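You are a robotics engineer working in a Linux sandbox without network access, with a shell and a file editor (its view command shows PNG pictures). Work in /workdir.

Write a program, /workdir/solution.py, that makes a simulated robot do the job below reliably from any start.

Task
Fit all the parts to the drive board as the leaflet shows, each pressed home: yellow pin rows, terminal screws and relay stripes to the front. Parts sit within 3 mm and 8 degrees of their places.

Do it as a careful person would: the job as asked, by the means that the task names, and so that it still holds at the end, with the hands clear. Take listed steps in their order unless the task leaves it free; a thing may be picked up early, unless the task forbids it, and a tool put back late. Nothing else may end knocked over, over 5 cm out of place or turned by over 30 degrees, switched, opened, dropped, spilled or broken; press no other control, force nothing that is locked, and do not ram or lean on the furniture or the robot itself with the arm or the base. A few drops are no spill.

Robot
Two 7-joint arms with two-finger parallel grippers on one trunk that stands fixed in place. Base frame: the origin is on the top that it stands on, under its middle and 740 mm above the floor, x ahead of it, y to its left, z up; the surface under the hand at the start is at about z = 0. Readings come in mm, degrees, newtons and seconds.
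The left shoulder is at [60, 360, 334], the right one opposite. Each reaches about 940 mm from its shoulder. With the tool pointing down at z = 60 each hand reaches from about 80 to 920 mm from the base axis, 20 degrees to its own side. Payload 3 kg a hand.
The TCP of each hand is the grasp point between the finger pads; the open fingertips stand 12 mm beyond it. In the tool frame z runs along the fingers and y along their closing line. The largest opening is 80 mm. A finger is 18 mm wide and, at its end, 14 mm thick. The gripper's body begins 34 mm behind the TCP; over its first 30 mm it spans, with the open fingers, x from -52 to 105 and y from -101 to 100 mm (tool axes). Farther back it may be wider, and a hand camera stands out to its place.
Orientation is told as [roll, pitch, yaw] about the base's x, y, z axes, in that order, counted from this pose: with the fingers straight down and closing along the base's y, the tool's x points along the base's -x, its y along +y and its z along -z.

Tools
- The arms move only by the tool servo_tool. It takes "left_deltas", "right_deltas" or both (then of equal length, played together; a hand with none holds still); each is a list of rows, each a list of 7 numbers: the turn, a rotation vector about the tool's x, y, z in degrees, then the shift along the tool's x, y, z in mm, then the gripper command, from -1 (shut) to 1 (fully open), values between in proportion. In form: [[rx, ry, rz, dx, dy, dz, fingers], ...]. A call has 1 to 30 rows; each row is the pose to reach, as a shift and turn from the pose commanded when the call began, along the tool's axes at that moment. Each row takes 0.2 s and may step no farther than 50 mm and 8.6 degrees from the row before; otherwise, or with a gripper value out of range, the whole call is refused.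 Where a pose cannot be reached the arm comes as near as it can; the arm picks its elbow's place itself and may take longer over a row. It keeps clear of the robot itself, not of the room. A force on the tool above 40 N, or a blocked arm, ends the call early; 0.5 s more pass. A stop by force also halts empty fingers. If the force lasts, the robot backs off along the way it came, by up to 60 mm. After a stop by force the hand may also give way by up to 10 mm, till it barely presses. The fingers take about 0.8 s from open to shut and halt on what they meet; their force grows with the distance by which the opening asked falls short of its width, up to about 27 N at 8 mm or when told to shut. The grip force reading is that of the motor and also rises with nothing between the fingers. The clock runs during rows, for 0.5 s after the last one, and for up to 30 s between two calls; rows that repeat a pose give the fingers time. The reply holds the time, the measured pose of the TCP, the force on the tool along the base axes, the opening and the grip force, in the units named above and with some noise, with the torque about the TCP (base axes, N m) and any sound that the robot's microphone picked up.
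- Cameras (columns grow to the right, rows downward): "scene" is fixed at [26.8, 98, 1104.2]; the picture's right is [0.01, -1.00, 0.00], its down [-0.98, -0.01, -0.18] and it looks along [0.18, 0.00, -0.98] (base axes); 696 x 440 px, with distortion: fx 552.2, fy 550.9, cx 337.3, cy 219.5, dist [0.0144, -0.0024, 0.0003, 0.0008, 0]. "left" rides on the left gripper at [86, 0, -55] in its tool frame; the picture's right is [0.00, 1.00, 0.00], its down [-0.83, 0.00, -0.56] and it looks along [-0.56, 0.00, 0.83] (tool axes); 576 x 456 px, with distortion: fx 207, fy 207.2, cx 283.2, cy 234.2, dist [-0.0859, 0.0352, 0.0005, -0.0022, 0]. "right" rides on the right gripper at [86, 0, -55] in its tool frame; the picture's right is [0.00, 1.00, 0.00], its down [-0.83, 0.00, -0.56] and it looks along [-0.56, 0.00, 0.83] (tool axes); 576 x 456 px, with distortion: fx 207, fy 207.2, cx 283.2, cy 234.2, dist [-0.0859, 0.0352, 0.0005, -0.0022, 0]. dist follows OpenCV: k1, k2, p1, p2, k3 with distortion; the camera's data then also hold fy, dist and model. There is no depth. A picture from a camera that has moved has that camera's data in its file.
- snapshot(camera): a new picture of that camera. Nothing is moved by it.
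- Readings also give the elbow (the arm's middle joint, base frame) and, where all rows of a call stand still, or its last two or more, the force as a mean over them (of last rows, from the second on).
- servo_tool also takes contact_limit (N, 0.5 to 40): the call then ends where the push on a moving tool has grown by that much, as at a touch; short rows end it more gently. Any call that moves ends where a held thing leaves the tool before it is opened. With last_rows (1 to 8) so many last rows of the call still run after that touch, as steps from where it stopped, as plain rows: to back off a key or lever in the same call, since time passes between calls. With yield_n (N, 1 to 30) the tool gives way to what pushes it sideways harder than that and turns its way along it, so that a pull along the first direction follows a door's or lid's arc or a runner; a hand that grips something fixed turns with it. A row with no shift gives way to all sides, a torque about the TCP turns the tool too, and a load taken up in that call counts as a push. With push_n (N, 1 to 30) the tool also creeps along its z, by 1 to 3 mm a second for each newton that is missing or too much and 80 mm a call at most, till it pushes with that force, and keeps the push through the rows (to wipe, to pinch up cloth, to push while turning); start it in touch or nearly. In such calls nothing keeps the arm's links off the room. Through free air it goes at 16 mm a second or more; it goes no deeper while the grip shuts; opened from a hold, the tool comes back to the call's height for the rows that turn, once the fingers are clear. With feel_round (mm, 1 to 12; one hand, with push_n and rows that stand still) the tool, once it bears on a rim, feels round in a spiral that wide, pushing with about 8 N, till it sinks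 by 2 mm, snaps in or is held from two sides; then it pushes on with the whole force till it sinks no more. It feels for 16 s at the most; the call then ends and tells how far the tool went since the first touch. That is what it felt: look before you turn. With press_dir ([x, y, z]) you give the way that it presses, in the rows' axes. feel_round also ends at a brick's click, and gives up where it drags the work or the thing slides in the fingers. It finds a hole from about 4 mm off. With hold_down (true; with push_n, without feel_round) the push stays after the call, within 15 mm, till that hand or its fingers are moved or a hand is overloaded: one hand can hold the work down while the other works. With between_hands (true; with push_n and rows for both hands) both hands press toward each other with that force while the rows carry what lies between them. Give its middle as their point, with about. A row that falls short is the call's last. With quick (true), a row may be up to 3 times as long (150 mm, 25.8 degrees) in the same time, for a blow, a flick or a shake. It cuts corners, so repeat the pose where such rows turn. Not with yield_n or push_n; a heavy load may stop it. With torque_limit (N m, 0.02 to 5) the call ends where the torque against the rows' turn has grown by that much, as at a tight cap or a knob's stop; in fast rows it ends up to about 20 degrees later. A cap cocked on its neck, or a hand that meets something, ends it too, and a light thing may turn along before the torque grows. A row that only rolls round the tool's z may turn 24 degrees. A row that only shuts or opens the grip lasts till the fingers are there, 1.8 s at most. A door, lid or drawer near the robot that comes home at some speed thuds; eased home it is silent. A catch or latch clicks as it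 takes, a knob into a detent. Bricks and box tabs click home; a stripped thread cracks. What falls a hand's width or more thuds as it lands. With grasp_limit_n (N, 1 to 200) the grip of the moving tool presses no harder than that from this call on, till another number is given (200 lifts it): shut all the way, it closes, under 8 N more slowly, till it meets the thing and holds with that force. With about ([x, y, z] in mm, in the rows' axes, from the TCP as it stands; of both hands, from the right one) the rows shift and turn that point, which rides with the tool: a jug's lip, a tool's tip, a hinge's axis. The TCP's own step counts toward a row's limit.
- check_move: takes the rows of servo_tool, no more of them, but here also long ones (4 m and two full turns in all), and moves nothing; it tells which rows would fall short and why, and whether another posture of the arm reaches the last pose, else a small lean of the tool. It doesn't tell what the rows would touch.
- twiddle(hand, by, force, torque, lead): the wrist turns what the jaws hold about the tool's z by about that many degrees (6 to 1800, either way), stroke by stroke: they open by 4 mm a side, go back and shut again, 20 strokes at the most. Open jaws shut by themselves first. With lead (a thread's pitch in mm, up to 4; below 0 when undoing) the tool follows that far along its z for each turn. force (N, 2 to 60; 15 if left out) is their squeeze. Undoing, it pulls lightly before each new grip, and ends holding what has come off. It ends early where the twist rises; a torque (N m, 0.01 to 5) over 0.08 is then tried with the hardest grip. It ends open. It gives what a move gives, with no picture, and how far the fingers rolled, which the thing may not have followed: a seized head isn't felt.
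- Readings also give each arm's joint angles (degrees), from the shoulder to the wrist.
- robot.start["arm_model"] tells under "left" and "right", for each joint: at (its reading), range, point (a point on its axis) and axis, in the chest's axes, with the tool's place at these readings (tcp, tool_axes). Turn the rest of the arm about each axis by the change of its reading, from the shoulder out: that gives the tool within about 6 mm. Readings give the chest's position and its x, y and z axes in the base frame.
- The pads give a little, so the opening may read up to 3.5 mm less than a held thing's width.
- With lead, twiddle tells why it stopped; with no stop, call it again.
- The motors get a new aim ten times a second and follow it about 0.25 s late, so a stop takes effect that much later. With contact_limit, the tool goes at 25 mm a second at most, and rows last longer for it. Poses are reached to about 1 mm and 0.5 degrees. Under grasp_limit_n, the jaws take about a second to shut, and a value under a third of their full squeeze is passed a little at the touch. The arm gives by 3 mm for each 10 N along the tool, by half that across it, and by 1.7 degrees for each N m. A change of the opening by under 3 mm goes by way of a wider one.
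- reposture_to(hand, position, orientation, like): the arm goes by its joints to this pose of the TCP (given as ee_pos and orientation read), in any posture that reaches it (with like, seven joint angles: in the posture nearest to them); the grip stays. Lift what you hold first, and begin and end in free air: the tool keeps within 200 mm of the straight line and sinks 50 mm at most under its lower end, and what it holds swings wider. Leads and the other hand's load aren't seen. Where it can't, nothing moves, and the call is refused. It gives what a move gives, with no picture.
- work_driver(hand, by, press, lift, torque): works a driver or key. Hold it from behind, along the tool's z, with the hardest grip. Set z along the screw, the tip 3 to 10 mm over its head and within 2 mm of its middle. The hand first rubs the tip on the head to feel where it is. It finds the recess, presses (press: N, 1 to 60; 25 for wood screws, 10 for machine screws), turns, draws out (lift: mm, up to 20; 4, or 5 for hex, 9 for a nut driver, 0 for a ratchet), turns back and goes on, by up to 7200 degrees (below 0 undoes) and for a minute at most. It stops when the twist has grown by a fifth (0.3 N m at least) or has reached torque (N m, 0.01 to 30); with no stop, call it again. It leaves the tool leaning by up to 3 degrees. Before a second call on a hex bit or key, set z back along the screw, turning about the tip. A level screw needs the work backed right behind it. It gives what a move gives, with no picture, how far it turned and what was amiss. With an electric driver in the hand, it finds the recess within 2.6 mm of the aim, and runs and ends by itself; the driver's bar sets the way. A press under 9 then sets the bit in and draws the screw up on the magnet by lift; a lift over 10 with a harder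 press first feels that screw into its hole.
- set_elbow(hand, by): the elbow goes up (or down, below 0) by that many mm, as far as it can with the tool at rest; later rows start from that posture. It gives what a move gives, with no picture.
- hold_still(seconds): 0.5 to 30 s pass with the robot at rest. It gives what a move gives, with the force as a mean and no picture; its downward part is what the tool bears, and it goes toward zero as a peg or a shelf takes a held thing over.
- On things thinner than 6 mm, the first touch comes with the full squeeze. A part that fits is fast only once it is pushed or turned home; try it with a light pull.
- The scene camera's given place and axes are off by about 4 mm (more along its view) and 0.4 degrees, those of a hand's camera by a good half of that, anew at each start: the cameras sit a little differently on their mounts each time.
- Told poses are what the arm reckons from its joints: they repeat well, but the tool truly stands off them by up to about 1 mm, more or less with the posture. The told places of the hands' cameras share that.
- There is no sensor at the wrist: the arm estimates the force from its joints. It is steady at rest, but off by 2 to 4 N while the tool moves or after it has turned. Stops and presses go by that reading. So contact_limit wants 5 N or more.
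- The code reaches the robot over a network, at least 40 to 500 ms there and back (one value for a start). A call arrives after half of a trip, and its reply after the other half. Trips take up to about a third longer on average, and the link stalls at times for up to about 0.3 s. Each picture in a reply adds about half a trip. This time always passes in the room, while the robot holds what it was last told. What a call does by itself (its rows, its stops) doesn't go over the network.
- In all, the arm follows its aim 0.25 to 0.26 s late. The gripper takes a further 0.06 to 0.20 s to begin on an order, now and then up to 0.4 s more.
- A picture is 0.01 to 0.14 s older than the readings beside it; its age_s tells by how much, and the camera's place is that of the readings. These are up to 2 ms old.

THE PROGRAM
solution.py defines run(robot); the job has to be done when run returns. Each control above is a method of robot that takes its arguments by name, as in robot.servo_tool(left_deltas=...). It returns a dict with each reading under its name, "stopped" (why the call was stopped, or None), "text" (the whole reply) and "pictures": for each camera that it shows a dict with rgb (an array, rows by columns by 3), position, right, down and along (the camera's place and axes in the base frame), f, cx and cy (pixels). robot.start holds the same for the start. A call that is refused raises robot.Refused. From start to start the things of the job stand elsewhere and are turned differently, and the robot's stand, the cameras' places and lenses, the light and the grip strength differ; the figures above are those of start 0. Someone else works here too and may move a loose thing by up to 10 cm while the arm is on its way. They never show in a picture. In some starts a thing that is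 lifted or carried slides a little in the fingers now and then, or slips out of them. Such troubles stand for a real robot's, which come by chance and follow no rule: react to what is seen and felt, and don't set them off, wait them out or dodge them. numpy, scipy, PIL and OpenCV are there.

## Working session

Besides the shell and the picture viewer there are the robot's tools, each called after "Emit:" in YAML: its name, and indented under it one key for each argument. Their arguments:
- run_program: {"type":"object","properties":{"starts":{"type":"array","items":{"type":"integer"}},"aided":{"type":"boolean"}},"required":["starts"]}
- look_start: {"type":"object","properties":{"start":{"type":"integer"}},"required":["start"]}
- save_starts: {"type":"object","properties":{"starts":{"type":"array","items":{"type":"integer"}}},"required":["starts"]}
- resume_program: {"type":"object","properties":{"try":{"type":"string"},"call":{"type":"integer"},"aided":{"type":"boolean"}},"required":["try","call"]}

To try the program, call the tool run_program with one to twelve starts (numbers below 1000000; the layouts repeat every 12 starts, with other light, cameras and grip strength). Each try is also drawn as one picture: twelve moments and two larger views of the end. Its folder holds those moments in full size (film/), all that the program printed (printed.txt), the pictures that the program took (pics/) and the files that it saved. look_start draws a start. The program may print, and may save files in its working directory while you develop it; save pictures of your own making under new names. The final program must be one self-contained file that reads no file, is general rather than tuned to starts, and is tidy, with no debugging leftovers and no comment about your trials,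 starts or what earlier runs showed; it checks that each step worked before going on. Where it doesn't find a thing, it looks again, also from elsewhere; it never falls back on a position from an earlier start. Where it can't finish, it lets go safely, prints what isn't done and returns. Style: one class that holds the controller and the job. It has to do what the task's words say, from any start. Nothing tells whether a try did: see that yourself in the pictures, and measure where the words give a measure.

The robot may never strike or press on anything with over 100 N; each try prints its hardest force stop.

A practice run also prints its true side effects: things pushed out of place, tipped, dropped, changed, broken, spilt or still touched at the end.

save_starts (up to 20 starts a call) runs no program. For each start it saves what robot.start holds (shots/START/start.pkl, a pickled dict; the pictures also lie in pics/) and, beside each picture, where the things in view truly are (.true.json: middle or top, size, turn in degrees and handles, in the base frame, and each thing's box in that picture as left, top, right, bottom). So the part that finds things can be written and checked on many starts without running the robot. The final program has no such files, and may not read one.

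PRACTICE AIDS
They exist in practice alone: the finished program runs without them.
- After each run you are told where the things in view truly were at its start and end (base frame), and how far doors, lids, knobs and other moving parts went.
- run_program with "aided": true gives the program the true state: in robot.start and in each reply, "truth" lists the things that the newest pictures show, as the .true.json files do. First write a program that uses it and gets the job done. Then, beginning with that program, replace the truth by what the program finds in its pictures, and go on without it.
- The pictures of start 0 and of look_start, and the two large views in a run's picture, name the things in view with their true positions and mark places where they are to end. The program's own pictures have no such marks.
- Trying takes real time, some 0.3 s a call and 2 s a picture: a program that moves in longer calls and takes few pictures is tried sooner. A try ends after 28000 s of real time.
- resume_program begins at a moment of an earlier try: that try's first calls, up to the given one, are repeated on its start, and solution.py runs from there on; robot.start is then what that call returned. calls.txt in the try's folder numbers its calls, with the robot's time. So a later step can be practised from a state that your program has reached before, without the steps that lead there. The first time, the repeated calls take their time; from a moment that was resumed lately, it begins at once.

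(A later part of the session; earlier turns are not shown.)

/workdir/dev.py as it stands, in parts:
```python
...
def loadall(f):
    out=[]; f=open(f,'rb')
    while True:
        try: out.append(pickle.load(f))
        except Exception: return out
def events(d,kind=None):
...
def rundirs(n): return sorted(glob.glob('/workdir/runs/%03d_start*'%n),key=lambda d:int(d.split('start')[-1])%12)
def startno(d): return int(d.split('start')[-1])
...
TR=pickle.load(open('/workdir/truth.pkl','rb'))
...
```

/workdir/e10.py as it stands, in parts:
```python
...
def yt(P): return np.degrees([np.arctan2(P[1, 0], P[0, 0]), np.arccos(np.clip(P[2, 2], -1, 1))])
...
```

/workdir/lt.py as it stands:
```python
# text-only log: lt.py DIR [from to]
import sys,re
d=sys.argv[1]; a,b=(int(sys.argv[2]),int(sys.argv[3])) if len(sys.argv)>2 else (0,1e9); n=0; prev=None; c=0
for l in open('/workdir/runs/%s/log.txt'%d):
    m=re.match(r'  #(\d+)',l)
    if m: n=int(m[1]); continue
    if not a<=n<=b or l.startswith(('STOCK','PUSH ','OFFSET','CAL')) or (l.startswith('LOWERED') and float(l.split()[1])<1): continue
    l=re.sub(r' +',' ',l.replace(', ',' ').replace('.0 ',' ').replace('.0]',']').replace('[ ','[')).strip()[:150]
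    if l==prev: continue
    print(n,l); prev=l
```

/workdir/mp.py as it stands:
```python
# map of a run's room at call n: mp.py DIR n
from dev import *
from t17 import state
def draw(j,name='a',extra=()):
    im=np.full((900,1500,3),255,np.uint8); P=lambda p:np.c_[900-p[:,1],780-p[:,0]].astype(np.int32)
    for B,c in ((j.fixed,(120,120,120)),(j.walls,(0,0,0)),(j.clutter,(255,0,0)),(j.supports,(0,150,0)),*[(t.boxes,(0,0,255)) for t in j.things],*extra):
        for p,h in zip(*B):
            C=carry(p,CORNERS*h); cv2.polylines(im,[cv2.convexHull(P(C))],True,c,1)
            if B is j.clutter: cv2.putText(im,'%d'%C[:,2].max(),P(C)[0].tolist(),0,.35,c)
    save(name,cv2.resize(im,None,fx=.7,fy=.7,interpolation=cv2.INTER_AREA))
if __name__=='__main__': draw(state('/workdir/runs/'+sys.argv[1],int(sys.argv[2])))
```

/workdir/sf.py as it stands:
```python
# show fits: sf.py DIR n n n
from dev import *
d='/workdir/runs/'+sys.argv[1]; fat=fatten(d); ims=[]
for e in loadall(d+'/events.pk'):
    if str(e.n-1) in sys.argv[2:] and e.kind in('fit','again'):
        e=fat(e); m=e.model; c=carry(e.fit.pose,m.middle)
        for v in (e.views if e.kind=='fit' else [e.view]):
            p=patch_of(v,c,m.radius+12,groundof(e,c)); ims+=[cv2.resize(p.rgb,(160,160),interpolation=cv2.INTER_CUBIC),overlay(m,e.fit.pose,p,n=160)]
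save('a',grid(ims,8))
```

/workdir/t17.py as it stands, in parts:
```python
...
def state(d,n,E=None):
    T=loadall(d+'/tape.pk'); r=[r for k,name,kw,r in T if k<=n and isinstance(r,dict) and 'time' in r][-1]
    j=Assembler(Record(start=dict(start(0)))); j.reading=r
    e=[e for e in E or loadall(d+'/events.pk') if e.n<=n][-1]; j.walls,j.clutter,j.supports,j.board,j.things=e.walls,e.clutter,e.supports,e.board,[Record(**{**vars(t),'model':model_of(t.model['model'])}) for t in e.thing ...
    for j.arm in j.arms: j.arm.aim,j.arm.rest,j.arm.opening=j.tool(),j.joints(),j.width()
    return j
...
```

```bash
cd /workdir && cat src/f_room.py && cat e10.py pl.py
```

```text
# ---------------------------------------------------------------- the table and what stands on it

MAP_STEP = 4.
TALLEST = 280
PARTS_HEIGHT = 44
PAD_HEIGHT = 14.5
WALL_GAP = 15.


def table_cells(height, step=MAP_STEP):
    """A level grid of points over all that the arms can reach."""
    return plane(shift(400, 100, height), 520, 900, step)


def disc(width, step=MAP_STEP):
    return cv2.getStructuringElement(cv2.MORPH_ELLIPSE, (int(width / step) | 1,) * 2)


def opened(mask, width, step=MAP_STEP):
    """The mask without what is narrower than a width."""
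    return cv2.morphologyEx(mask.astype(np.uint8), cv2.MORPH_OPEN, disc(width, step)) > 0


def closed(mask, width, step=MAP_STEP):
    return ~opened(~mask, width, step)


def pieces(mask):
    """The connected pieces of a mask, the largest first."""
    labels, count = ndimage.label(mask)
    return [labels == k + 1 for k in np.argsort(-np.bincount(labels.ravel())[1:])]


def rectangle(points):
    """The pose and the half sizes of the least level rectangle round some points, its long side along x."""
    (x, y), size, angle = cv2.minAreaRect(points[:, :2].astype(np.float32))
    return shift(x, y, 0) @ turn(Z, angle + 90 * (size[0] < size[1])), np.sort(size)[::-1] / 2


def block_over(points, top, rim=0.):
    pose, (x, y) = rectangle(points)
    return boxes_of([(-x - rim, x + rim, -y - rim, y + rim, 0, top)], pose)


def masked(view, boxes, spheres=()):
    """The view without what some boxes and the arms' spheres hide."""
    eye, rays = view.pose[:3, 3], unit(view.lens.rays[2::4, 2::4] @ view.pose[:3, :3].T)
    hidden = np.isfinite(ray_reach(eye, rays, boxes))
    for centres in spheres:
        tangents = np.sqrt(np.abs(dot(centres - eye, centres - eye) - (SPHERE_RADIUS + 6) ** 2))
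        hidden |= (rays @ (centres - eye).T > tangents).any(-1)
    hidden = cv2.resize(hidden.astype(np.float32), view.lens.size) > 0
    return Record(**{**vars(view), 'clear': view.clear * ~hidden})


def tints(view):
    """How blue, how green and how light each pixel is."""
    a, b, light = hue_of(blurred(view.rgb.astype(np.float32), 1.))
    return -a - b, b / 2 - .75 * a, light


def share(views, pictures, points, unseen=0.):
    """At each point of a grid, the mean of the pictures that show it, near ones weighing more."""
    total, weight = 1e-12 * unseen, 1e-12
    for view, picture in zip(views, pictures):
        pixels = project(view, points)
        near = in_sight(view, pixels) / dot(points - view.pose[:3, 3], points - view.pose[:3, 3])
        total, weight = total + near * sample(picture.astype(np.float32), pixels), weight + near
    return total / weight


def table_tints(views):
    """The views' tints, told from the table's, which is the bluest of the large pale surfaces that a camera sees."""
    blue, green, light = np.stack([tints(view) for view in views], 1)
    pale = (np.abs(green) < .045) & (blue < .24) & (light > 1.7) & np.array([view.clear > 0 for view in views])
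    for hand in {view.hand for view in views}:
        own = np.array([view.hand == hand for view in views])
        table = pale[own] & (blue[own] > np.percentile(blue[own][pale[own]], 92) - .05)
        blue[own] -= np.median(blue[own][table])
        green[own] -= np.median(green[own][table])
    return zip(blue, green, light)


def table_pictures(views):
    """Where each view shows the bare table."""
    pictures = []
    for blue, green, light in table_tints(views):
        alike = (blue > -.055) & (blue < .13) & (np.abs(blurred(green, 1.5)) < .022)
        even = cv2.morphologyEx(light, cv2.MORPH_GRADIENT, disc(3, 1)) < .22
        pictures.append(opened(alike & even, 7, 1))
    return pictures


def find_walls(views):
    """The table, and walls just beyond its far edge and its ends."""
    cells = table_cells(0)
    table = opened(share(views, table_pictures(views), cells) > .5, 30)
    xs, ys = cells[0, table.sum(0) * MAP_STEP > 50, 0], cells[table.sum(1) * MAP_STEP > 100, 0, 1]
    far, left, right = xs.max(initial=650) + 8, ys.max(initial=520), ys.min(initial=-760) - 18
    cells = plane(shift(350, left + 4, 0), 200, 14, .5)
    blue = np.median(share(views, [tints(view)[0] for view in views], cells), 1)
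    left = cells[ndimage.gaussian_filter1d(blue, 3, order=1).argmax(), 0, 1] + 1.3
    return boxes_of([(-900, 1500, -1500, left, -200, 0), (far, 1500, -1500, 1500, 0, 2000),
                     (-900, 1500, left + WALL_GAP, 1500, -200, 2000), (-900, 1500, -1500, right, 0, 2000)])


def find_board(views):
    """The rough pose of the one green face of the board's size, or None."""
    cells = table_cells(BOARD_HEIGHT)
    green = share(views, [tints(view)[1] > .08 for view in views], cells) > .5
    for piece in pieces(opened(closed(green, 24), 60)):
        pose, half = rectangle(cells[piece])
        if np.abs(half - BOARD_HALF).max() < 12:
            return shift(0, 0, BOARD_HEIGHT) @ pose @ turn(Z, 180 * (pose[0, 1] < 0))
    return None


def find_pads(views):
    """The pink foam pads."""
    pictures = [(green < -.018) & (green > -.13) & (blue < -.04) & (blue > -.45) for blue, green, _ in table_tints(views)]
    cells, pads = table_cells(PAD_HEIGHT), []
    for piece in pieces(opened(closed(share(views, pictures, cells) > .4, 30), 100)):
        near = plane(shift(cells[piece].mean(0)), 130, 130, 1.)
        pink = share(views, pictures, near)
        pink = opened(closed(opened(pink > .65 * np.median(pink[70:190, 70:190]), 9, 1), 40, 1), 40, 1)
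        pads += [block_over(near[piece], PAD_HEIGHT, -1.) for piece in pieces(pink)[:1]]
    return joined(*pads)


def covered(cells, boxes, rim):
    """Which points of a grid lie within a rim of some boxes."""
    return (sphere_gaps(cells, rim, boxes) <= 0).any(-1)


def blocks_over(points, top):
    """Boxes that cover a patch of points closely."""
    pose, half = rectangle(points)
    local = carry(inverse(pose), points)[:, :2]
    if np.linalg.norm(local[:, None] - CORNERS[::2, :2] * half, axis=-1).min(0).max() < 70:
        return block_over(points, top, 2)
    return joined(blocks_over(points[local[:, 0] < 0], top), blocks_over(points[local[:, 0] >= 0], top))


def lean_of(views, details, foot):
    """How far the front of a wide thing leans back for each mm of height: where the views agree on its print."""
    front = table_cells(0)[foot.any(1), foot.argmax(1)[foot.any(1)]]
    leans, heights = np.arange(0, .6, .04), np.arange(30., 200, 4)[:, None, None]
    agreement = [np.mean(share(views, details, front + heights * (Z + lean * X)) ** 2) for lean in leans]
    return leans[np.argmax(agreement)] if max(agreement) > 1.3 * np.median(agreement) else 0.


def find_clutter(views, known):
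    """Boxes, layer on layer, round whatever else hides the table from the views and is larger than a part."""
    views = [masked(view, known) for view in views]
    pictures, cells, layer = table_pictures(views), table_cells(1), 40
    details = [blurred(light, 1.) - blurred(light, 6.) for _, _, light in map(tints, views)]

    def hidden(height):
        return share(views, pictures, table_cells(height), unseen=height == 0) < .27

    table = cells[opened(share(views, pictures, cells) > .5, 30)]
    on_table = ((cells >= table.min(0) - (0, 100, 0)) & (cells <= table.max(0) + (300, 100, 0))).all(-1)
    feet = hidden(0) & on_table & ~covered(cells, known, 20)
    standing = ndimage.binary_propagation(opened(feet, 38) & hidden(layer), mask=opened(feet, 38))
    wide = [foot for foot in pieces(opened(standing, 100)) if foot.any(1).sum() * MAP_STEP > 350]
    wide, boxes = [(foot, lean_of(views, details, foot)) for foot in wide], []
    for height in range(0, TALLEST, layer):
        if height > layer:
            standing &= closed(hidden(height), 30)
        for foot, lean in wide:
            edge = ndimage.binary_dilation(foot, iterations=8) & feet
            standing &= ~edge | (edge.cumsum(1) * MAP_STEP > .9 * lean * height)
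        boxes += [blocks_over(cells[piece], height + layer) for piece in pieces(opened(standing, 10))]
    return joined(*boxes)


def find_bare(views, pads, others):
    """Points of the table and of the pads round which the ground is even."""
    rough = [cv2.morphologyEx(tints(view)[2], cv2.MORPH_GRADIENT, disc(3, 1)) > .25 for view in views]
    levels = []
    for height in (0, PAD_HEIGHT):
        cells = table_cells(height)
        even = cv2.erode((share(views, rough, cells, unseen=1) < .25).astype(np.uint8), disc(44)) > 0
        levels.append(cells[::4, ::4][even[::4, ::4] & (cells[::4, ::4, 0] > 140)])
    return (levels[0][~covered(levels[0], joined(pads, others), 45)],
            levels[1][covered(levels[1], (pads[0], pads[1] - (25, 25, 0)), 1)])


def sightings(views, board, hiding):
    """For each kind of part, the spots where the views agree on a small patch of its colours, and how plainly."""
    step, heights = 2.5, np.array([3, 10, 17, 24, 31])
    cells = plane(shift(board[0, 3] + 20, board[1, 3] - 60, 0), 320, 500, step)
    totals = np.full((len(heights), *cells.shape[:2], len(COLOURS)), -.04, np.float32)
    weights = np.full_like(totals[..., :1], .02)
    for view in views:
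        view, away = masked(view, hiding), cells - view.pose[:3, 3]
        evidence = np.dstack(colour_evidence(blurred(view.rgb, .6), view.rgb[view.clear > 0]))
        for total, weight, height in zip(totals, weights, heights):
            pixels = project(view, cells + height * Z)
            near = (in_sight(view, pixels) * (1e5 / dot(away, away)) ** 2)[..., None].astype(np.float32)
            total += near * sample(evidence, pixels)
            weight += near
    layers = np.array([blurred(layer, 1.1) for layer in totals / weights])
    best, found = layers.max(0), {}
    ends = [(turn(Z, angle)[:2, 0] * 32 / step).round().astype(int) for angle in range(0, 180, 30)]
    lines = np.max([np.minimum(np.roll(best, end, (0, 1)), np.roll(best, -end, (0, 1))) for end in ends], 0)
    for name in LOOKS:
        first, second = model_of(name).colours[:2]
        plainness = np.minimum((best - lines)[..., first], 1 + cv2.dilate((best - lines)[..., second], disc(22, step)))
        plainness = blurred(plainness, model_of(name).radius / 4 / step)
        peaks = (plainness == cv2.dilate(plainness, disc(30, step))) & (plainness > .6)
        found[name] = cells[peaks] + heights[layers[:, peaks, first].argmax(0), None] * Z, plainness[peaks]
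    ends = carry(board, np.array(list(itertools.product((-133, 133), range(-77, 78, 22), [0]))))
    points, plainness = found['black relay']  # it doesn't stand out on the dark ends of the board's base plate
    return {**found, 'black relay': (np.r_[points, ends], np.r_[plainness, np.full(len(ends), 1.5)])}

def wrap(name, after=None, before=None):
    inner = getattr(Assembler, name)
    def method(self, *a, **kw):
        if before: before(self, *a, **kw)
        r = inner(self, *a, **kw)
        if after: after(self, r, *a, **kw)
        return r
    setattr(Dev, name, method)
def yt(P): return np.degrees([np.arctan2(P[1, 0], P[0, 0]), np.arccos(np.clip(P[2, 2], -1, 1))])
def versus(j, model, pose):
    c = carry(pose, model.middle); T = [t for t in j.robot.truth or [] if t['name'] == model.name]
    t = min(T, key=lambda t: np.linalg.norm(c - t['centre']), default=None)
    return '%s %s' % (c.round(1), yt(pose).round(1)) + (' TRUE %s %s %s' % (t['centre'], t['yaw'], t['tilt']) if t else '')
def tilt(T): return np.degrees(np.arccos(min(1, -T[2, 2]))) * np.sign(T[2, 0])
def desc(p):
    g = p.start.grasps; i = p.index; G = g.poses[i]
    return '%s %s c%.1f w%.1f width %.1f G %s [%.0f %.1f s%.0f]>[%.0f %.1f s%.0f]' % (p.arm.name, 'xyz'[np.abs(G[:3, 1]).argmax()], p.cost, g.weakness[i], g.width[i], G[:3, 3], *[x for s in (p.start, p.goal) for x in (tilt(s.pose @ G), s.costs[i], s.strains[p.arm.name, g.way[i]])]) + (' skew%d' % p.start.skew if p.start.skew else '') + (' SOCKET' if p.goal.in_socket else ' @%s t%.0f' % (p.goal.pose[:3, 3].round().astype(int), yt(p.goal.pose)[1]))
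def stock(j, r, views):
    j.event('stock', views=views, truth=j.robot.truth)
    for t in j.things:
        if not t.examined and not getattr(t, 'told', 0): t.told = 1; log('STOCK', t.model.name, t.middle, '%.1f' % t.merit)
wrap('take_stock', stock)
wrap('fill', before=lambda j, s: log('FILL', s.name, s.x, s.y), after=lambda j, r, s: log('FILLED' if r else 'UNFILLED', s.name))
wrap('pick', before=lambda j, t, m: log('PLAN', desc(m)))
wrap('shove', before=lambda j, t, k: log('NUDGE', t.model.name, t.middle, k.arm.name, k.push, 'c%.1f o%.0f t%.0f' % (k.cost, k.opening, tilt(k.way[1]))))
wrap('move_on', before=lambda j, t, s: j.event('plan', thing=t, socket=s, bare=j.bare, arm=j.arm.name, joints=[j.reading[h + '_joint angles'] for h in HANDS]))
def again(j, f, view, model, pose, doubt, axes=np.eye(4)):
    T = j.tool(); d = inverse(T)[:3, :3] @ (carry(f.pose, model.middle) - carry(pose, model.middle)); r = inverse(T)[:3, :3] @ rotation_vector(f.pose @ inverse(pose))
    log('AGAIN', 'held' if j.arm.held else '', 'd', d, 'r', r, 'e%.1f c%.1f' % (f.edges, f.colour), versus(j, model, f.pose))
    j.event('again', view=view, model=model, pose=pose, fit=f, tool=T, width=j.width(), held=bool(j.arm.held), truth=j.robot.truth)
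wrap('seen_again', again)
wrap('board_offset', lambda j, r, v: log('OFFSET', r.round(2), len(find_labels(v, j.board, 3))))
wrap('push', lambda j, r, d: log('PUSHED %.1f' % (j.top - r[2, 3]), j.last_sound), lambda j, d: (setattr(j, 'top', j.tool()[2, 3]), log('PUSH', d, 0)))
wrap('lower', lambda j, r, g: log('LOWERED %.1f' % r))
wrap('press', before=lambda j, t, s: log('PRESS'))
wrap('calibrate', lambda j, r: log('CAL', j.arm.name, show(j.arm.frame), show(j.arm.mount), show(j.board)))
_fitted = fitted
def fitted(model, views, middle, others, random, expected):
    f = _fitted(model, views, middle, others, random, expected)
    log('FIT', model.name, 'e%.1f c%.1f r%.2f a%.0f' % (f.edges, f.colour, f.rival, f.amiss), 'rest' * f.resting, versus(JOB, model, f.pose))
    JOB.event('fit', views=views, middle=middle, fit=f, expected=expected, model=model, truth=JOB.robot.truth)
    return f
def run(robot):
    global JOB
    JOB = Dev(robot)
    try: JOB.work()
    except Exception:
        import traceback; log(traceback.format_exc()); raise
# replay a plan event: pl.py DIR n
from t12 import *
from t17 import state
def load(d,n):
    d='/workdir/runs/'+d; E=loadall(d+'/events.pk'); e=[e for e in E if e.kind=='plan' and e.n<=n][-1]; j=state(d,e.n,[e]); j.bare=e.bare; j.arm=j.arms[HANDS.index(e.arm)]
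    t=min(j.things,key=lambda t:np.linalg.norm(t.middle-e.thing.middle)); return j,t,e.socket
if __name__=='__main__':
  for n in sys.argv[2:]:
    j,t,s=load(sys.argv[1],int(n)); t0=time.time(); S=site_of(t.model,t.pose,j.obstacles(t)); m=j.transfer(S,[S],50); print(n,t.middle,t.moves,t.setbacks,'here',m and desc(m)); m=j.plan(t,s,[0]); print('  plan',m and desc(m),time.time()-t0, np.round(j.bare_spots(t,j.home(s)[:3,3])).tolist())
```

```bash
cd /workdir && python3 lt.py 020_start115 440 475
```

```text
445 FIT red driver module e1.4 c0.7 r0.19 a0 rest [277.6 374.5 34.4] [-90.2 0. ] TRUE [278 374 35] -90 0
445 FILLED red driver module
445 FILL red driver module -44 8
459 FIT red driver module e1.2 c0.9 r0.46 a4 rest [366.1 526.1 10.7] [96.2 0. ] TRUE [366 526 11] 97 0
463 FIT red driver module e1.1 c0.9 r0.42 a4 rest [366.1 525.8 10.8] [97.2 0. ] TRUE [366 526 11] 97 0
463 SETBACK the red driver module is not where it was seen
```

```bash
cd /workdir && python3 sf.py 020_start115 463; python3 lt.py 020_start115 1530 1620 | head -30; cat src/e_vision.py
```

```text
1535 FIT red driver module e1.3 c0.9 r0.70 a4 rest [365.7 526.3 10.7] [97. 0.] TRUE [366 526 11] 97 0
1544 FIT red driver module e1 c0.9 r0.38 a4 rest [366.2 525.7 11.1] [98.2 0. ] TRUE [366 526 11] 97 0
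1544 SETBACK the red driver module is not where it was seen
1567 SETBACK the left arm finds no way there
1567 SETBACK no camera can get a view
1612 FIT red driver module e0.9 c-0.1 r0.87 a5 [279.3 135.8 5.4] [173.5 168.8] TRUE [278 334 35] -90 1
1616 FIT red driver module e0.8 c-0.6 r0.80 a4 [278.3 132.7 5.6] [ 2.3 146.8] TRUE [278 334 35] -90 1
1616 SETBACK the red driver module is not where it was seen


# ---------------------------------------------------------------- telling colours apart

HUE_BINS, LIGHT_BINS = 72, 12
HUE_STEP, LIGHT_STEP, DARK = .02, .28, 30.


def hue_of(rgb):
    red, green, blue = np.moveaxis(np.asarray(rgb, np.float32), -1, 0)
    light = red + green + blue + DARK
    return (red - green) / light, ((red + green) / 2 - blue) / light, np.log(light / DARK)


def colour_bins(rgb):
    a, b, light = hue_of(rgb)
    index = (a / HUE_STEP + HUE_BINS / 2, b / HUE_STEP + HUE_BINS / 2, light / LIGHT_STEP)
    return np.ravel_multi_index([i.astype(int) for i in index], (HUE_BINS, HUE_BINS, LIGHT_BINS), mode='clip')


def colour_shares(rgb):
    """The share that every colour bin has of some pixels."""
    counts = np.bincount(colour_bins(rgb), minlength=HUE_BINS ** 2 * LIGHT_BINS).astype(np.float32)
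    return ndimage.gaussian_filter(counts.reshape(HUE_BINS, HUE_BINS, LIGHT_BINS), (1, 1, .8)).ravel() / (len(rgb) + 1)


@functools.cache
def colour_chances():
    """For each of the parts' colours, the chance of every colour bin, in any light and with any sheen."""
    luck = np.random.default_rng(0).normal(size=(50000, 6))
    light = .35 * np.exp(.6 * luck[:, :1] + .04 * luck[:, 1:4])
    sheen = 22 * np.exp(luck[:, 4:5] + (.12 + .3 * luck[:, 5:]) * (1, 0, -.4))
    return np.array([colour_shares(np.minimum((rgb + sheen) * light, 255)) for rgb in COLOURS.values()])


def colour_evidence(rgb, surroundings):
    """For each of the parts' colours, how much likelier every pixel is that colour than its surroundings."""
    bins, rare = colour_bins(rgb), 3e-5
    return np.clip(np.log((colour_chances()[:, bins] + rare) / (colour_shares(surroundings)[bins] + 2 * rare)), -2, 2)


# ---------------------------------------------------------------- finding a part's pose

COARSE, FINE = (3., 2.2, 2.2, 1.5), (1.3,) * 3 + (.7,) * 4  # the blur, in pixels, of each round of aligning


def cast(patch, pose, low, high, depth):
    """Draws boxes of a frame into the patch's depths; returns the number of the face at each pixel, or -1."""
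    to_boxes = (inverse(pose) @ patch.pose).astype(np.float32)
    corners = carry(inverse(to_boxes), (low + high)[:, None] / 2 + CORNERS * (high - low)[:, None] / 2)
    pixels = corners[..., :2] / np.maximum(corners[..., 2:], 1e-3) * patch.focal + patch.half
    frames = np.clip(np.c_[pixels.min(1), pixels.max(1) + 1], 0, len(depth)).astype(int)
    inverted = 1 / (np.tensordot(to_boxes[:3, :3], patch.rays, 1) + np.float32(1e-9))
    low, high = ((bound - to_boxes[:3, 3]).astype(np.float32)[..., None, None] for bound in (low, high))
    faces = np.full(depth.shape, -1)
    for index, (x0, y0, x1, y1) in enumerate(frames):
        if x0 < x1 and y0 < y1:
            a, b = low[index] * inverted[:, y0:y1, x0:x1], high[index] * inverted[:, y0:y1, x0:x1]
            enters = np.minimum(a, b)
            enter = enters.max(0)
            hit = (enter < np.minimum(np.maximum(a, b).min(0), depth[y0:y1, x0:x1])) & (enter > 0)
            np.copyto(depth[y0:y1, x0:x1], enter, where=hit)
            np.copyto(faces[y0:y1, x0:x1], 3 * index + np.where(enters[2] == enter, 2, enters[1] == enter), where=hit)
    return faces


def patch_of(view, middle, radius, others, step=.42):
    """What a view shows round a point, as if the camera were aimed at it, with the depth of known boxes."""
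    along = middle - view.pose[:3, 3]
    distance, half = np.linalg.norm(along), int(radius / step)
    right = unit(np.cross(view.pose[:3, :3] @ (.3, 1, 0), along))
    patch = Record(pose=view.pose.copy(), half=half, step=step, focal=distance / step)
    patch.pose[:3, :3] = np.column_stack([right, np.cross(unit(along), right), unit(along)])
    rows, columns = (np.indices((2 * half + 1,) * 2) - half) / patch.focal
    patch.rays = np.array([columns, rows, np.ones_like(rows)], np.float32)
    pixels = project(view, carry(patch.pose, np.moveaxis(patch.rays, 0, -1)))
    patch.rgb = cv2.remap(view.rgb, pixels.astype(np.float32), None, cv2.INTER_CUBIC, borderMode=cv2.BORDER_REPLICATE)
    patch.valid = in_sight(view, pixels)
    patch.tone = np.sqrt(patch.rgb + np.float32(12))
    patch.softness = max(.5, .7 / np.linalg.norm(pixels[half, half] - pixels[half, half + 1]))
    wide = project(view, carry(patch.pose, np.moveaxis(patch.rays[:, ::2, ::2], 0, -1) * (1.5, 1.5, 1)))
    ring = (np.hypot(rows, columns)[::2, ::2] * patch.focal > .55 * half) & in_sight(view, wide)
    patch.evidence = colour_evidence(blurred(patch.rgb, .7), sample(view.rgb, wide)[ring]) * patch.valid
    patch.depth = np.full(rows.shape, 1e4, np.float32)
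    patch.regions = np.zeros(rows.shape, int)
    for pose, size in zip(*others):
        faces = cast(patch, pose, -size[None], size[None], patch.depth)
        patch.regions[faces >= 0] = faces[faces >= 0] + patch.regions.max() + 1
    patch.regions = np.unique(patch.regions, return_inverse=True)[1].reshape(rows.shape)
    return patch


def blurred(image, spread):
    return cv2.GaussianBlur(image, None, spread)


def spots_seen(model, rotations, middles, patch):
    """For many poses of a part: the pixel of each of its spots, the area that it shows, and whether it is unhidden."""
    axes, away = patch.pose[:3, :3].astype(np.float32), (middles - patch.pose[:3, 3]).astype(np.float32)
    local = (axes.T @ rotations) @ (model.spots - model.middle).T + (away @ axes)[..., None]
    scale = np.float32(patch.focal) / local[:, 2]
    column, row = (np.clip(local[:, i] * scale + (patch.half + .5), 0, 2 * patch.half).astype(int) for i in (0, 1))
    pixel = row * len(patch.depth) + column
    sight = (np.einsum('nij,ni->nj', rotations, away) @ SIGHTS.T).argmin(1)
    return pixel, model.shown[sight], local[:, 2] < patch.depth.take(pixel) + 2


def colour_scores(model, rotations, middles, patches, maps):
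    """For many poses of a part, the evidence of its colours where it would be seen."""
    scores = 0.
    for patch, evidence in zip(patches, maps):
        pixel, area, unhidden = spots_seen(model, rotations, middles, patch)
        scores = scores + dot(area, np.where(unhidden, evidence.take(model.spot_colours * patch.depth.size + pixel), -.7))
    return scores / len(patches)


def allowed_sinking(model, uprightness, ground):
    """How far a part may stand in ground of some height: pads and sockets take its stem."""
    return model.stem * (uprightness > .9) * (ground > 10) * (np.abs(ground - BOARD_HEIGHT) > 5)


def misplacement(model, pose, others):
    """How far a part would float or be sunk, beyond the doubt of a fit."""
    gap, body_gap = (tool_gap(pose[None], boxes, others)[0] for boxes in (model.blocks, model.body))
    may_sink = allowed_sinking(model, pose[2, 2], ground_under(carry(pose, model.middle), others))
    return max(gap - 2, -(body_gap if may_sink else gap) - 2, 0)


def likely_poses(model, patches, middle, others, random, count, resting):
    """The poses near a point that best explain the colours seen, among those that rest level or among all."""
    rotations = np.array([(turn(Z, yaw) @ leaning(up, Z))[:3, :3] for up in model.rests for yaw in range(0, 360, 20)]
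                         if resting else Rotation.random(250, random).as_matrix(), np.float32)
    middles, hull = np.tile(middle, (len(rotations), 1)), (model.corners.reshape(-1, 3) - model.middle).T
    for stage, (reach, swing, kept) in enumerate(((2, 10, 100), (1.2, 7, 40), (.8, 4, 24), (.4, 2.5, count))):
        maps = [np.array([blurred(layer, reach / patch.step * .6) for layer in patch.evidence]) for patch in patches]
        if stage == 0:
            spots = middle + random.uniform(-8, 8, (600, 3))
            scores = colour_scores(model, rotations[random.integers(len(rotations), size=600)], spots, patches, maps)
            middles[:] = np.median(spots[np.argsort(-scores)[:12]], 0)
        tries = max(4, 500 // len(rotations))
        for _ in range(4):
            steps = random.normal(size=(len(rotations), tries, 6)) * random.uniform(.3, 1, (len(rotations), tries, 1))
            steps[:, 0] = steps[..., :2 * resting] = 0
            turns = Rotation.from_rotvec(steps.reshape(-1, 6)[:, :3] * swing, degrees=True).as_matrix()
            rotations = turns.astype(np.float32) @ rotations.repeat(tries, 0)
            middles = (middles[:, None] + steps[..., 3:] * reach).reshape(-1, 3)
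            ground = np.maximum(ground_under(middles, others), 0) if resting else -20
            floor = ground - 1.5 - allowed_sinking(model, rotations[:, 2, 2], ground)
            middles[:, 2] = np.maximum(middles[:, 2], floor - (rotations[:, 2] @ hull).min(1))
            scores = colour_scores(model, rotations, middles, patches, maps)
            best = scores.reshape(-1, tries).argmax(1) + np.arange(0, len(scores), tries)
            rotations, middles, scores = rotations[best], middles[best], scores[best]
        order = np.argsort(-scores)
        alike = np.einsum('aij,bij->ab', rotations[order], rotations[order]) > 1 + 2 * np.cos(np.radians(20))
        order = order[~np.tril(alike, -1).any(1)][:kept]
        rotations, middles = rotations[order], middles[order]
    return rotations, middles


def standing_poses(model, patches, middle, others, count):
    """The upright poses near a point in which the part's light and dark spots best match those seen."""
    places = plane(shift(middle), 12, 12, 1.7).reshape(-1, 3) * (1, 1, 0)
    grounds = np.unique(np.maximum(ground_under(places + middle * Z, others), 0).round())
    heights = np.unique([grounds, grounds - allowed_sinking(model, 1, grounds)]) + model.middle[2]
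    middles = (places + heights[:, None, None] * Z).reshape(-1, 3)
    own, lights = hue_of(list(COLOURS.values()))[2][model.spot_colours], [hue_of(patch.rgb)[2] for patch in patches]
    found = []
    for yaw in range(0, 360, 15):
        rotations, scores = np.tile(np.float32(turn(Z, yaw)[:3, :3]), (len(middles), 1, 1)), 0.
        for patch, light in zip(patches, lights):
            pixel, area, _ = spots_seen(model, rotations, middles, patch)
            a, b = (values - (dot(area, values) / area.sum(1))[:, None]
                    for values in (own, blurred(light, .8 / patch.step).take(pixel)))
            scores = scores + dot(area, a * b) / np.sqrt(dot(area, a * a) * dot(area, b * b + .01) + 1)
        found.append((-scores.max(), yaw, rotations[0], middles[scores.argmax()]))
    return [np.array(column) for column in zip(*sorted(found)[:count])][2:]


def first_guesses(model, patches, middle, others, random, count):
    """Poses to begin a fit from, each with whether it rests level. A black part is also told by its print."""
    found = [(likely_poses(model, patches, middle, others, random, count, True), True),
             (likely_poses(model, patches, middle, others, random, round(.4 * count), False), False)]
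    if model.name.startswith('black'):
        found.append((standing_poses(model, patches, middle, others, round(.3 * count)), True))
    for (rotations, middles), resting in found:
        for rotation, place in zip(rotations, middles):
            pose = shift(place - rotation @ model.middle)
            pose[:3, :3] = rotation
            yield pose, resting


def painted(tone, valid, regions):
    """A patch as it would look with these regions, each in the smoothly changing tone that it shows."""
    cell, count = 5, regions.max() + 1
    rims = cv2.morphologyEx(regions.astype(np.uint8), cv2.MORPH_GRADIENT, np.ones((3, 3), np.uint8)) > 0
    cells = np.arange(len(regions)) // cell
    size = cells[-1] + 1
    slots = ((cells[:, None] * size + cells) * count + regions).ravel()
    weights = (np.where(rims, .15, 1.) * valid + 1e-4).ravel()
    sums = [np.bincount(slots, weights * layer, size * size * count) for layer in (1, *tone.reshape(len(slots), -1).T)]
    sums = [blurred(layer.reshape(size, size, count).astype(np.float32), 1.3).ravel()[slots] for layer in sums]
    return (np.stack(sums[1:], -1) / sums[0][:, None]).reshape(tone.shape)


def drawn(model, pose, patch):
    """The part's colour at each pixel (or -1), the depths, and the patch's regions with the part in it."""
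    depth = patch.depth + np.float32(1.5)
    faces = cast(patch, pose, model.low, model.high, depth)
    kinds = np.unique(model.colours, return_inverse=True)[1]
    regions = np.where(faces < 0, patch.regions, patch.regions.max() + 1 + 3 * kinds[faces // 3] + faces % 3)
    return np.where(faces < 0, -1, model.colours[faces // 3]), depth, regions


def aligned(model, pose, patches, spreads, doubt, axes=np.eye(4)):
    """Moves a pose till the part's edges lie on those seen. The doubt holds it back, round and along some axes."""
    moved, hold = np.zeros(6), np.diag(1 / np.square(doubt))
    for spread in spreads:
        curvature, slope = hold.copy(), -hold @ moved
        pivot = shift(carry(pose, model.middle) - axes[:3, 3]) @ axes
        for patch in patches:
            colours, depth, regions = drawn(model, pose, patch)
            tone = np.dstack([patch.tone, .5 * patch.evidence[model.colours[0]]])
            guess = painted(tone, patch.valid, regions)
            np.maximum(guess[..., 3], .5, out=guess[..., 3], where=colours == model.colours[0])
            np.minimum(guess[..., 3], 0, out=guess[..., 3], where=colours < 0)
            guess = blurred(guess, np.hypot(spread, patch.softness))
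            window = np.ones((2 * int(spread + patch.softness + .8) + 1,) * 2, np.uint8)
            nearest = cv2.erode(np.where(colours < 0, np.float32(1e5), depth), window)
            used = (nearest < cv2.erode(patch.depth, window) + 1.5) & patch.valid
            if used.sum() < 50:
                continue
            miss = (blurred(tone, spread) - guess)[used]
            across, down = (cv2.Sobel(guess, -1, *way, scale=1 / 8)[used] for way in ((1, 0), (0, 1)))
            rays, distance = patch.rays[:, used].T, nearest[used][:, None]
            to_pivot = inverse(pivot) @ patch.pose
            pull = np.stack([-across, -down, across * rays[:, :1] + down * rays[:, 1:2]], -1)
            pull = (pull * (patch.focal / distance)[..., None]) @ to_pivot[:3, :3].T
            arms = np.radians(carry(to_pivot, rays * distance))[:, None]
            rates = np.concatenate([np.cross(arms, pull), pull], -1)
            squares = dot(miss, miss)
            weights = 1 / (squares + 4 * np.median(squares) + .5 * (dot(across, across) + dot(down, down)) + .01)
            weighted = (rates * weights[:, None, None] / 30).reshape(-1, 6).T
            curvature += weighted @ rates.reshape(-1, 6)
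            slope += weighted @ miss.ravel() * 1.6
        step = np.linalg.solve(curvature, slope)
        step /= max(1, np.abs(step / (5, 5, 5, 1, 1, 1)).max())
        moved += step
        pose = pivot @ nudge(step) @ inverse(pivot) @ pose
    return pose


def judged(model, pose, patches):
    """How well a pose explains the patches, by edges and by colours."""
    edges = colour = area = 0.
    for patch in patches:
        colours, _, regions = drawn(model, pose, patch)
        seen = blurred(patch.tone, .7)
        misses = [seen - blurred(painted(patch.tone, patch.valid, split), np.hypot(.7, patch.softness))
                  for split in (patch.regions, regions)]
        without, with_part = (np.log(dot(miss, miss) + .3) for miss in misses)
        edges += (without - with_part)[patch.valid].sum()
        shown = (colours >= 0) & patch.valid
        colour += np.take_along_axis(patch.evidence, colours[None], 0)[0][shown].sum()
        area += shown.sum()
    return Record(model=model, pose=pose, middle=carry(pose, model.middle), edges=edges / (area + 50),
                  colour=colour / (area + 50), score=(edges + colour) * patches[0].step ** 2 / len(patches))


def glimpsed(model, views, middle, others, random):
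    """A rough fit of a part that lies somewhere near a point, with its merit."""
    patches = [patch_of(view, middle, model.radius + 12, others, .9) for view in views]
    poses = [aligned(model, pose, patches, (1.5, 1.5, 1, .7), (.01 if resting else 10,) * 2 + (30, 10, 10, 10))
             for pose, resting in first_guesses(model, patches, middle, others, random, 2)]
    fits = [judged(model, pose, patches) for pose in poses]
    for fit in fits:
        fit.score /= 1 + (misplacement(model, fit.pose, others) / 6) ** 2
    best = max(fits, key=lambda fit: fit.score)
    best.merit = best.score / model.area * np.clip(.3 + best.colour / 4, .1, .5)
    return best


def turned_by(model, a, b):
    """The angle between two poses of a part, less a half turn where that makes no difference."""
    return min(difference(a, b @ twin)[1] for twin in model.twins)


def fitted(model, views, middle, others, random, expected=()):
    """The best fit of a part that lies near a point, with the share of its score that a rival pose gets.

    Poses that rest level or are expected are favoured; those that float or sink are not.
    """
    patches = [patch_of(view, middle, model.radius + 8, others) for view in views]

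    def fit_from(pose, resting, spreads):
        pose = aligned(model, pose, patches, spreads, (.01 if resting else 30,) * 2 + (30, 10, 10, 10))
        fit = judged(model, pose, patches)
        fit.amiss = misplacement(model, pose, others)
        fit.resting = bool(resting and carry(pose, model.corners)[..., 2].min() < ground_under(fit.middle, others) + 2)
        foreseen = any(np.less(difference(pose, other), (3, 15)).all() for other in expected)
        fit.score += abs(fit.score) * (.12 * fit.resting + .15 * foreseen - .05 * fit.amiss)
        return fit

    fits = [fit_from(*guess, COARSE) for guess in first_guesses(model, patches, middle, others, random, 10)]
    fits += [fit_from(pose, pose[2, 2] > .999, FINE) for pose in expected]
    fits.sort(key=lambda fit: -fit.score)
    fits = [fit_from(fit.pose, fit.resting, FINE) for fit in fits[:3]]
    best = max(fits, key=lambda fit: fit.score)
    fits += [fit_from(best.pose @ about(model.middle, turn(Z, 180)), best.resting, FINE), fit_from(best.pose, False, FINE)]
    best = max(fits, key=lambda fit: fit.score)
    rivals = [fit.score for fit in fits if turned_by(model, fit.pose, best.pose) > 35]
    best.rival = max(rivals, default=0) / max(best.score, 1)
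    return best
```

View /workdir/v/a.png

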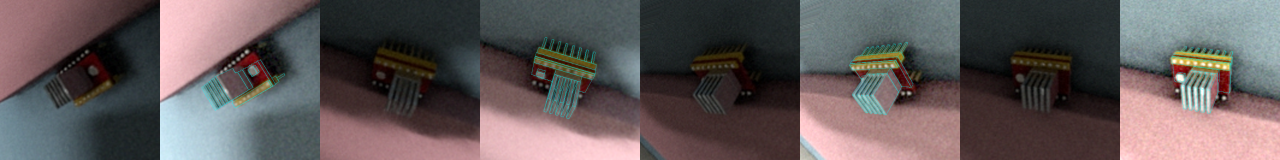

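```bash
cd /workdir && cat mv.py t17.py; python3 mv.py 020; cat > a.py <<'E'
from t12 import *
from t17 import state
d='/workdir/runs/020_start115'; E=loadall(d+'/events.pk')
for n in (463,):
    e=[e for e in E if e.kind=='fit' and e.n<=n+1][-1]; j=state(d,e.n,[e])
    for p,h in zip(*j.pads): print(p[:3,3].round(1), yt(p).round(1), h.round(1))
    print([t for t in e.truth if 'pad' in t['name']])
print([t for t in TR[7] if 'pad' in t['name']])
E
python3 a.py
```

```text
# movements of non-parts during runs: mv.py RUN
from dev import *
for d in rundirs(int(sys.argv[1])):
    last={}
    for n,name,kw,r in loadall(d+'/tape.pk'):
        for t in (r.get('truth') or []) if isinstance(r,dict) else []:
            if t['name'] not in LOOKS:
                k=t['name'],t['name']=='leaflet' and t['centre'][1]>0; v=np.r_[t['centre'],t['yaw']]
                if k in last and np.abs(v-last[k]).max()>1.5 and 'cell' not in k[0]: print(startno(d),n,k[0],last[k],v); last[k]=v
                last.setdefault(k,v)
# reposture refusals vs. my metrics
from dev import *
def state(d,n,E=None):
    T=loadall(d+'/tape.pk'); r=[r for k,name,kw,r in T if k<=n and isinstance(r,dict) and 'time' in r][-1]
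    j=Assembler(Record(start=dict(start(0)))); j.reading=r
    e=[e for e in E or loadall(d+'/events.pk') if e.n<=n][-1]; j.walls,j.clutter,j.supports,j.board,j.things=e.walls,e.clutter,e.supports,e.board,[Record(**{**vars(t),'model':model_of(t.model['model'])}) for t in e.things]
    for j.arm in j.arms: j.arm.aim,j.arm.rest,j.arm.opening=j.tool(),j.joints(),j.width()
    return j
if __name__=='__main__':
  for d in sum((rundirs(int(a)) for a in sys.argv[1:]),[]):
    T=loadall(d+'/tape.pk'); E=loadall(d+'/events.pk'); j=state(d,E[0].n,E); last=T[0][3]; ok=[]
    for n,name,kw,r in T:
        if name=='reposture_to':
            h=kw['hand']; a=j.arms[HANDS.index(h)]; o=j.arms[1-HANDS.index(h)]; o.rest=np.array(last[o.name+'_joint angles']); q0,q1=np.array(last[h+'_joint angles']),np.array(kw['like']); Q=np.linspace(q0,q1,30); tl,c=arm_shape(h,Q)
            g=tool_gap(tl,hand_boxes(0),joined(j.fixed,j.walls,j.clutter,j.supports),200); s=j.slack(a,Q); ow=own_gap(tl,c)
            m=(g[0],g.min(),g[-1],s.min(),s[-1],ow.min(),ow[-1],joint_room(q1).min(),tl[:,2,3].min()-min(tl[[0,-1],2,3]))
            if isinstance(r,str): print(n,h[0],q0.round().astype(int),q1.round().astype(int),np.round(kw['position']),np.round(m).astype(int),r[:12],last[h+'_grip_width'])
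            else: ok.append(m)
        if isinstance(r,dict) and 'time' in r: last=r
    print(len(ok),np.sort(ok,0)[:3].round())
120 741 slotted pad [ 372. -118.    8.  -90.] [ 374. -118.    8.  -90.]
112 633 slotted pad [255. 116.   8. -87.] [250. 116.   7. -87.]
112 715 slotted pad [250. 116.   7. -87.] [250. 120.   8. -88.]
114 740 slotted pad [290.  43.   8. -91.] [293.  40.   7. -91.]
114 751 slotted pad [293.  40.   7. -91.] [297.  36.   8. -90.]
115 1064 slotted pad [295.  40.   8. -92.] [297.  45.   7. -92.]
115 1076 slotted pad [297.  45.   7. -92.] [297.  49.   8. -93.]Traceback (most recent call last):
  File "/workdir/a.py", line 6, in <module>
    for p,h in zip(*j.pads): print(p[:3,3].round(1), yt(p).round(1), h.round(1))
                    ^^^^^^
AttributeError: 'Assembler' object has no attribute 'pads'
```

```bash
cd /workdir && cat > a.py <<'E'
from t12 import *
from t17 import state
for r in (18,19,20):
  for d in rundirs(r):
    E=loadall(d+'/events.pk'); e=E[0]; j=state(d,e.n,[e]); L=startno(d)%12
    T=[t for t in TR[L] if 'pad' in t['name']]
    for p,h in zip(j.supports[0][:2],j.supports[1][:2]):
        t=min(T,key=lambda t:np.linalg.norm(t['centre']-p[:3,3]))
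        print(startno(d),L,t['name'][:6],t['centre'],t['size'],t['yaw'],'|',(p[:2,3]-t['centre'][:2]).round(1), round((yt(p)[0]-t['yaw']+90)%180-90,1), (2*h[:2]).round(1))
E
python3 a.py; python3 mp.py 020_start115 463
```

```text
96 0 slotte [372.0, -118.0, 8.0] [160.0, 164.0, 15.0] -90.0 | [-0.5  0.3] -90.0 [165. 163.]
96 0 module [320.0, 402.0, 7.0] [160.0, 164.0, 14.0] -90.0 | [ 1.  -2.1] -90.0 [164. 162.]
97 1 slotte [267.0, -104.0, 8.0] [160.0, 164.0, 15.0] -94.0 | [1.5 0.2] 89.5 [166.5 163.2]
97 1 module [283.0, 386.0, 7.0] [160.0, 164.0, 14.0] -95.0 | [ 1.1 -0.9] -89.7 [163.9 161.8]
99 3 slotte [320.0, -122.0, 8.0] [160.0, 164.0, 15.0] -90.0 | [0.5 3.1] 0.0 [167. 165.]
99 3 module [421.0, 415.0, 7.0] [160.0, 164.0, 14.0] -82.0 | [-0.4 -1.3] 89.5 [165.  161.7]
101 5 slotte [280.0, -43.0, 8.0] [160.0, 164.0, 15.0] -94.0 | [ 0.6 -0. ] -89.4 [166.8 162.1]
101 5 module [320.0, 502.0, 7.0] [160.0, 164.0, 14.0] -90.0 | [ 0.5 -2. ] -90.0 [163. 162.]
108 0 slotte [372.0, -118.0, 8.0] [160.0, 164.0, 15.0] -90.0 | [ 0.1 -0.6] -90.0 [164. 162.]
108 0 module [320.0, 402.0, 7.0] [160.0, 164.0, 14.0] -90.0 | [ 2.  -2.1] -90.0 [164. 162.]
113 5 slotte [280.0, -43.0, 8.0] [160.0, 164.0, 15.0] -94.0 | [-0.  -0.3] -89.8 [166.  162.2]
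113 5 module [320.0, 502.0, 7.0] [160.0, 164.0, 14.0] -90.0 | [0.5 0.2] -90.0 [165. 160.]
105 9 slotte [320.0, -22.0, 8.0] [160.0, 164.0, 15.0] -90.0 | [ 0.  -0.6] -90.0 [166. 162.]
105 9 module [320.0, 502.0, 7.0] [160.0, 164.0, 14.0] -90.0 | [ 0.3 -1.6] -90.0 [164. 162.]
106 10 slotte [320.0, -22.0, 8.0] [160.0, 164.0, 15.0] -90.0 | [ 0.5 -0.5] -90.0 [165. 163.]
106 10 module [303.0, 492.0, 7.0] [160.0, 164.0, 14.0] -86.0 | [ 1.  -0.3] -89.5 [165.  161.8]
107 11 slotte [320.0, -22.0, 8.0] [160.0, 164.0, 15.0] -90.0 | [ 1.2 -0.5] -90.0 [166. 163.]
107 11 module [320.0, 502.0, 7.0] [160.0, 164.0, 14.0] -90.0 | [-0.7 -1.8] -89.4 [164.3 162.7]
120 0 slotte [372.0, -118.0, 8.0] [160.0, 164.0, 15.0] -90.0 | [ 0.1 -0.3] -89.4 [165.4 163.1]
120 0 module [320.0, 402.0, 7.0] [160.0, 164.0, 14.0] -90.0 | [ 1.  -1.5] -89.5 [165.2 162.6]
110 2 slotte [326.0, -131.0, 8.0] [160.0, 164.0, 15.0] -91.0 | [-0.4  0.5] 89.7 [165.7 161.8]
110 2 module [320.0, 402.0, 7.0] [160.0, 164.0, 14.0] -90.0 | [-0.5 -2. ] -90.0 [165. 162.]
112 4 slotte [255.0, 116.0, 8.0] [160.0, 164.0, 15.0] -87.0 | [-0.1  1. ] -90.0 [167.3 163.1]
112 4 module [270.0, 652.0, 7.0] [160.0, 164.0, 14.0] -90.0 | [ 0.4 -0.8] -90.0 [164. 161.]
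114 6 slotte [290.0, 43.0, 8.0] [160.0, 164.0, 15.0] -91.0 | [ 0.3 -0.5] 89.7 [165.5 162.5]
114 6 module [320.0, 602.0, 7.0] [160.0, 164.0, 14.0] -90.0 | [ 2.  -1.5] -90.0 [166. 161.]
115 7 slotte [295.0, 40.0, 8.0] [160.0, 164.0, 15.0] -92.0 | [0.9 2. ] -89.5 [165.4 163.1]
115 7 module [275.0, 540.0, 7.0] [160.0, 164.0, 14.0] -88.0 | [ 2.8 -0.3] -89.7 [169.9 161.3]
116 8 slotte [320.0, 78.0, 8.0] [160.0, 164.0, 15.0] -90.0 | [ 2.6 -0.5] -90.0 [164. 162.]
116 8 module [376.0, 621.0, 7.0] [160.0, 164.0, 14.0] -92.0 | [-1.1 -0.2] 89.8 [166.  162.1]
```

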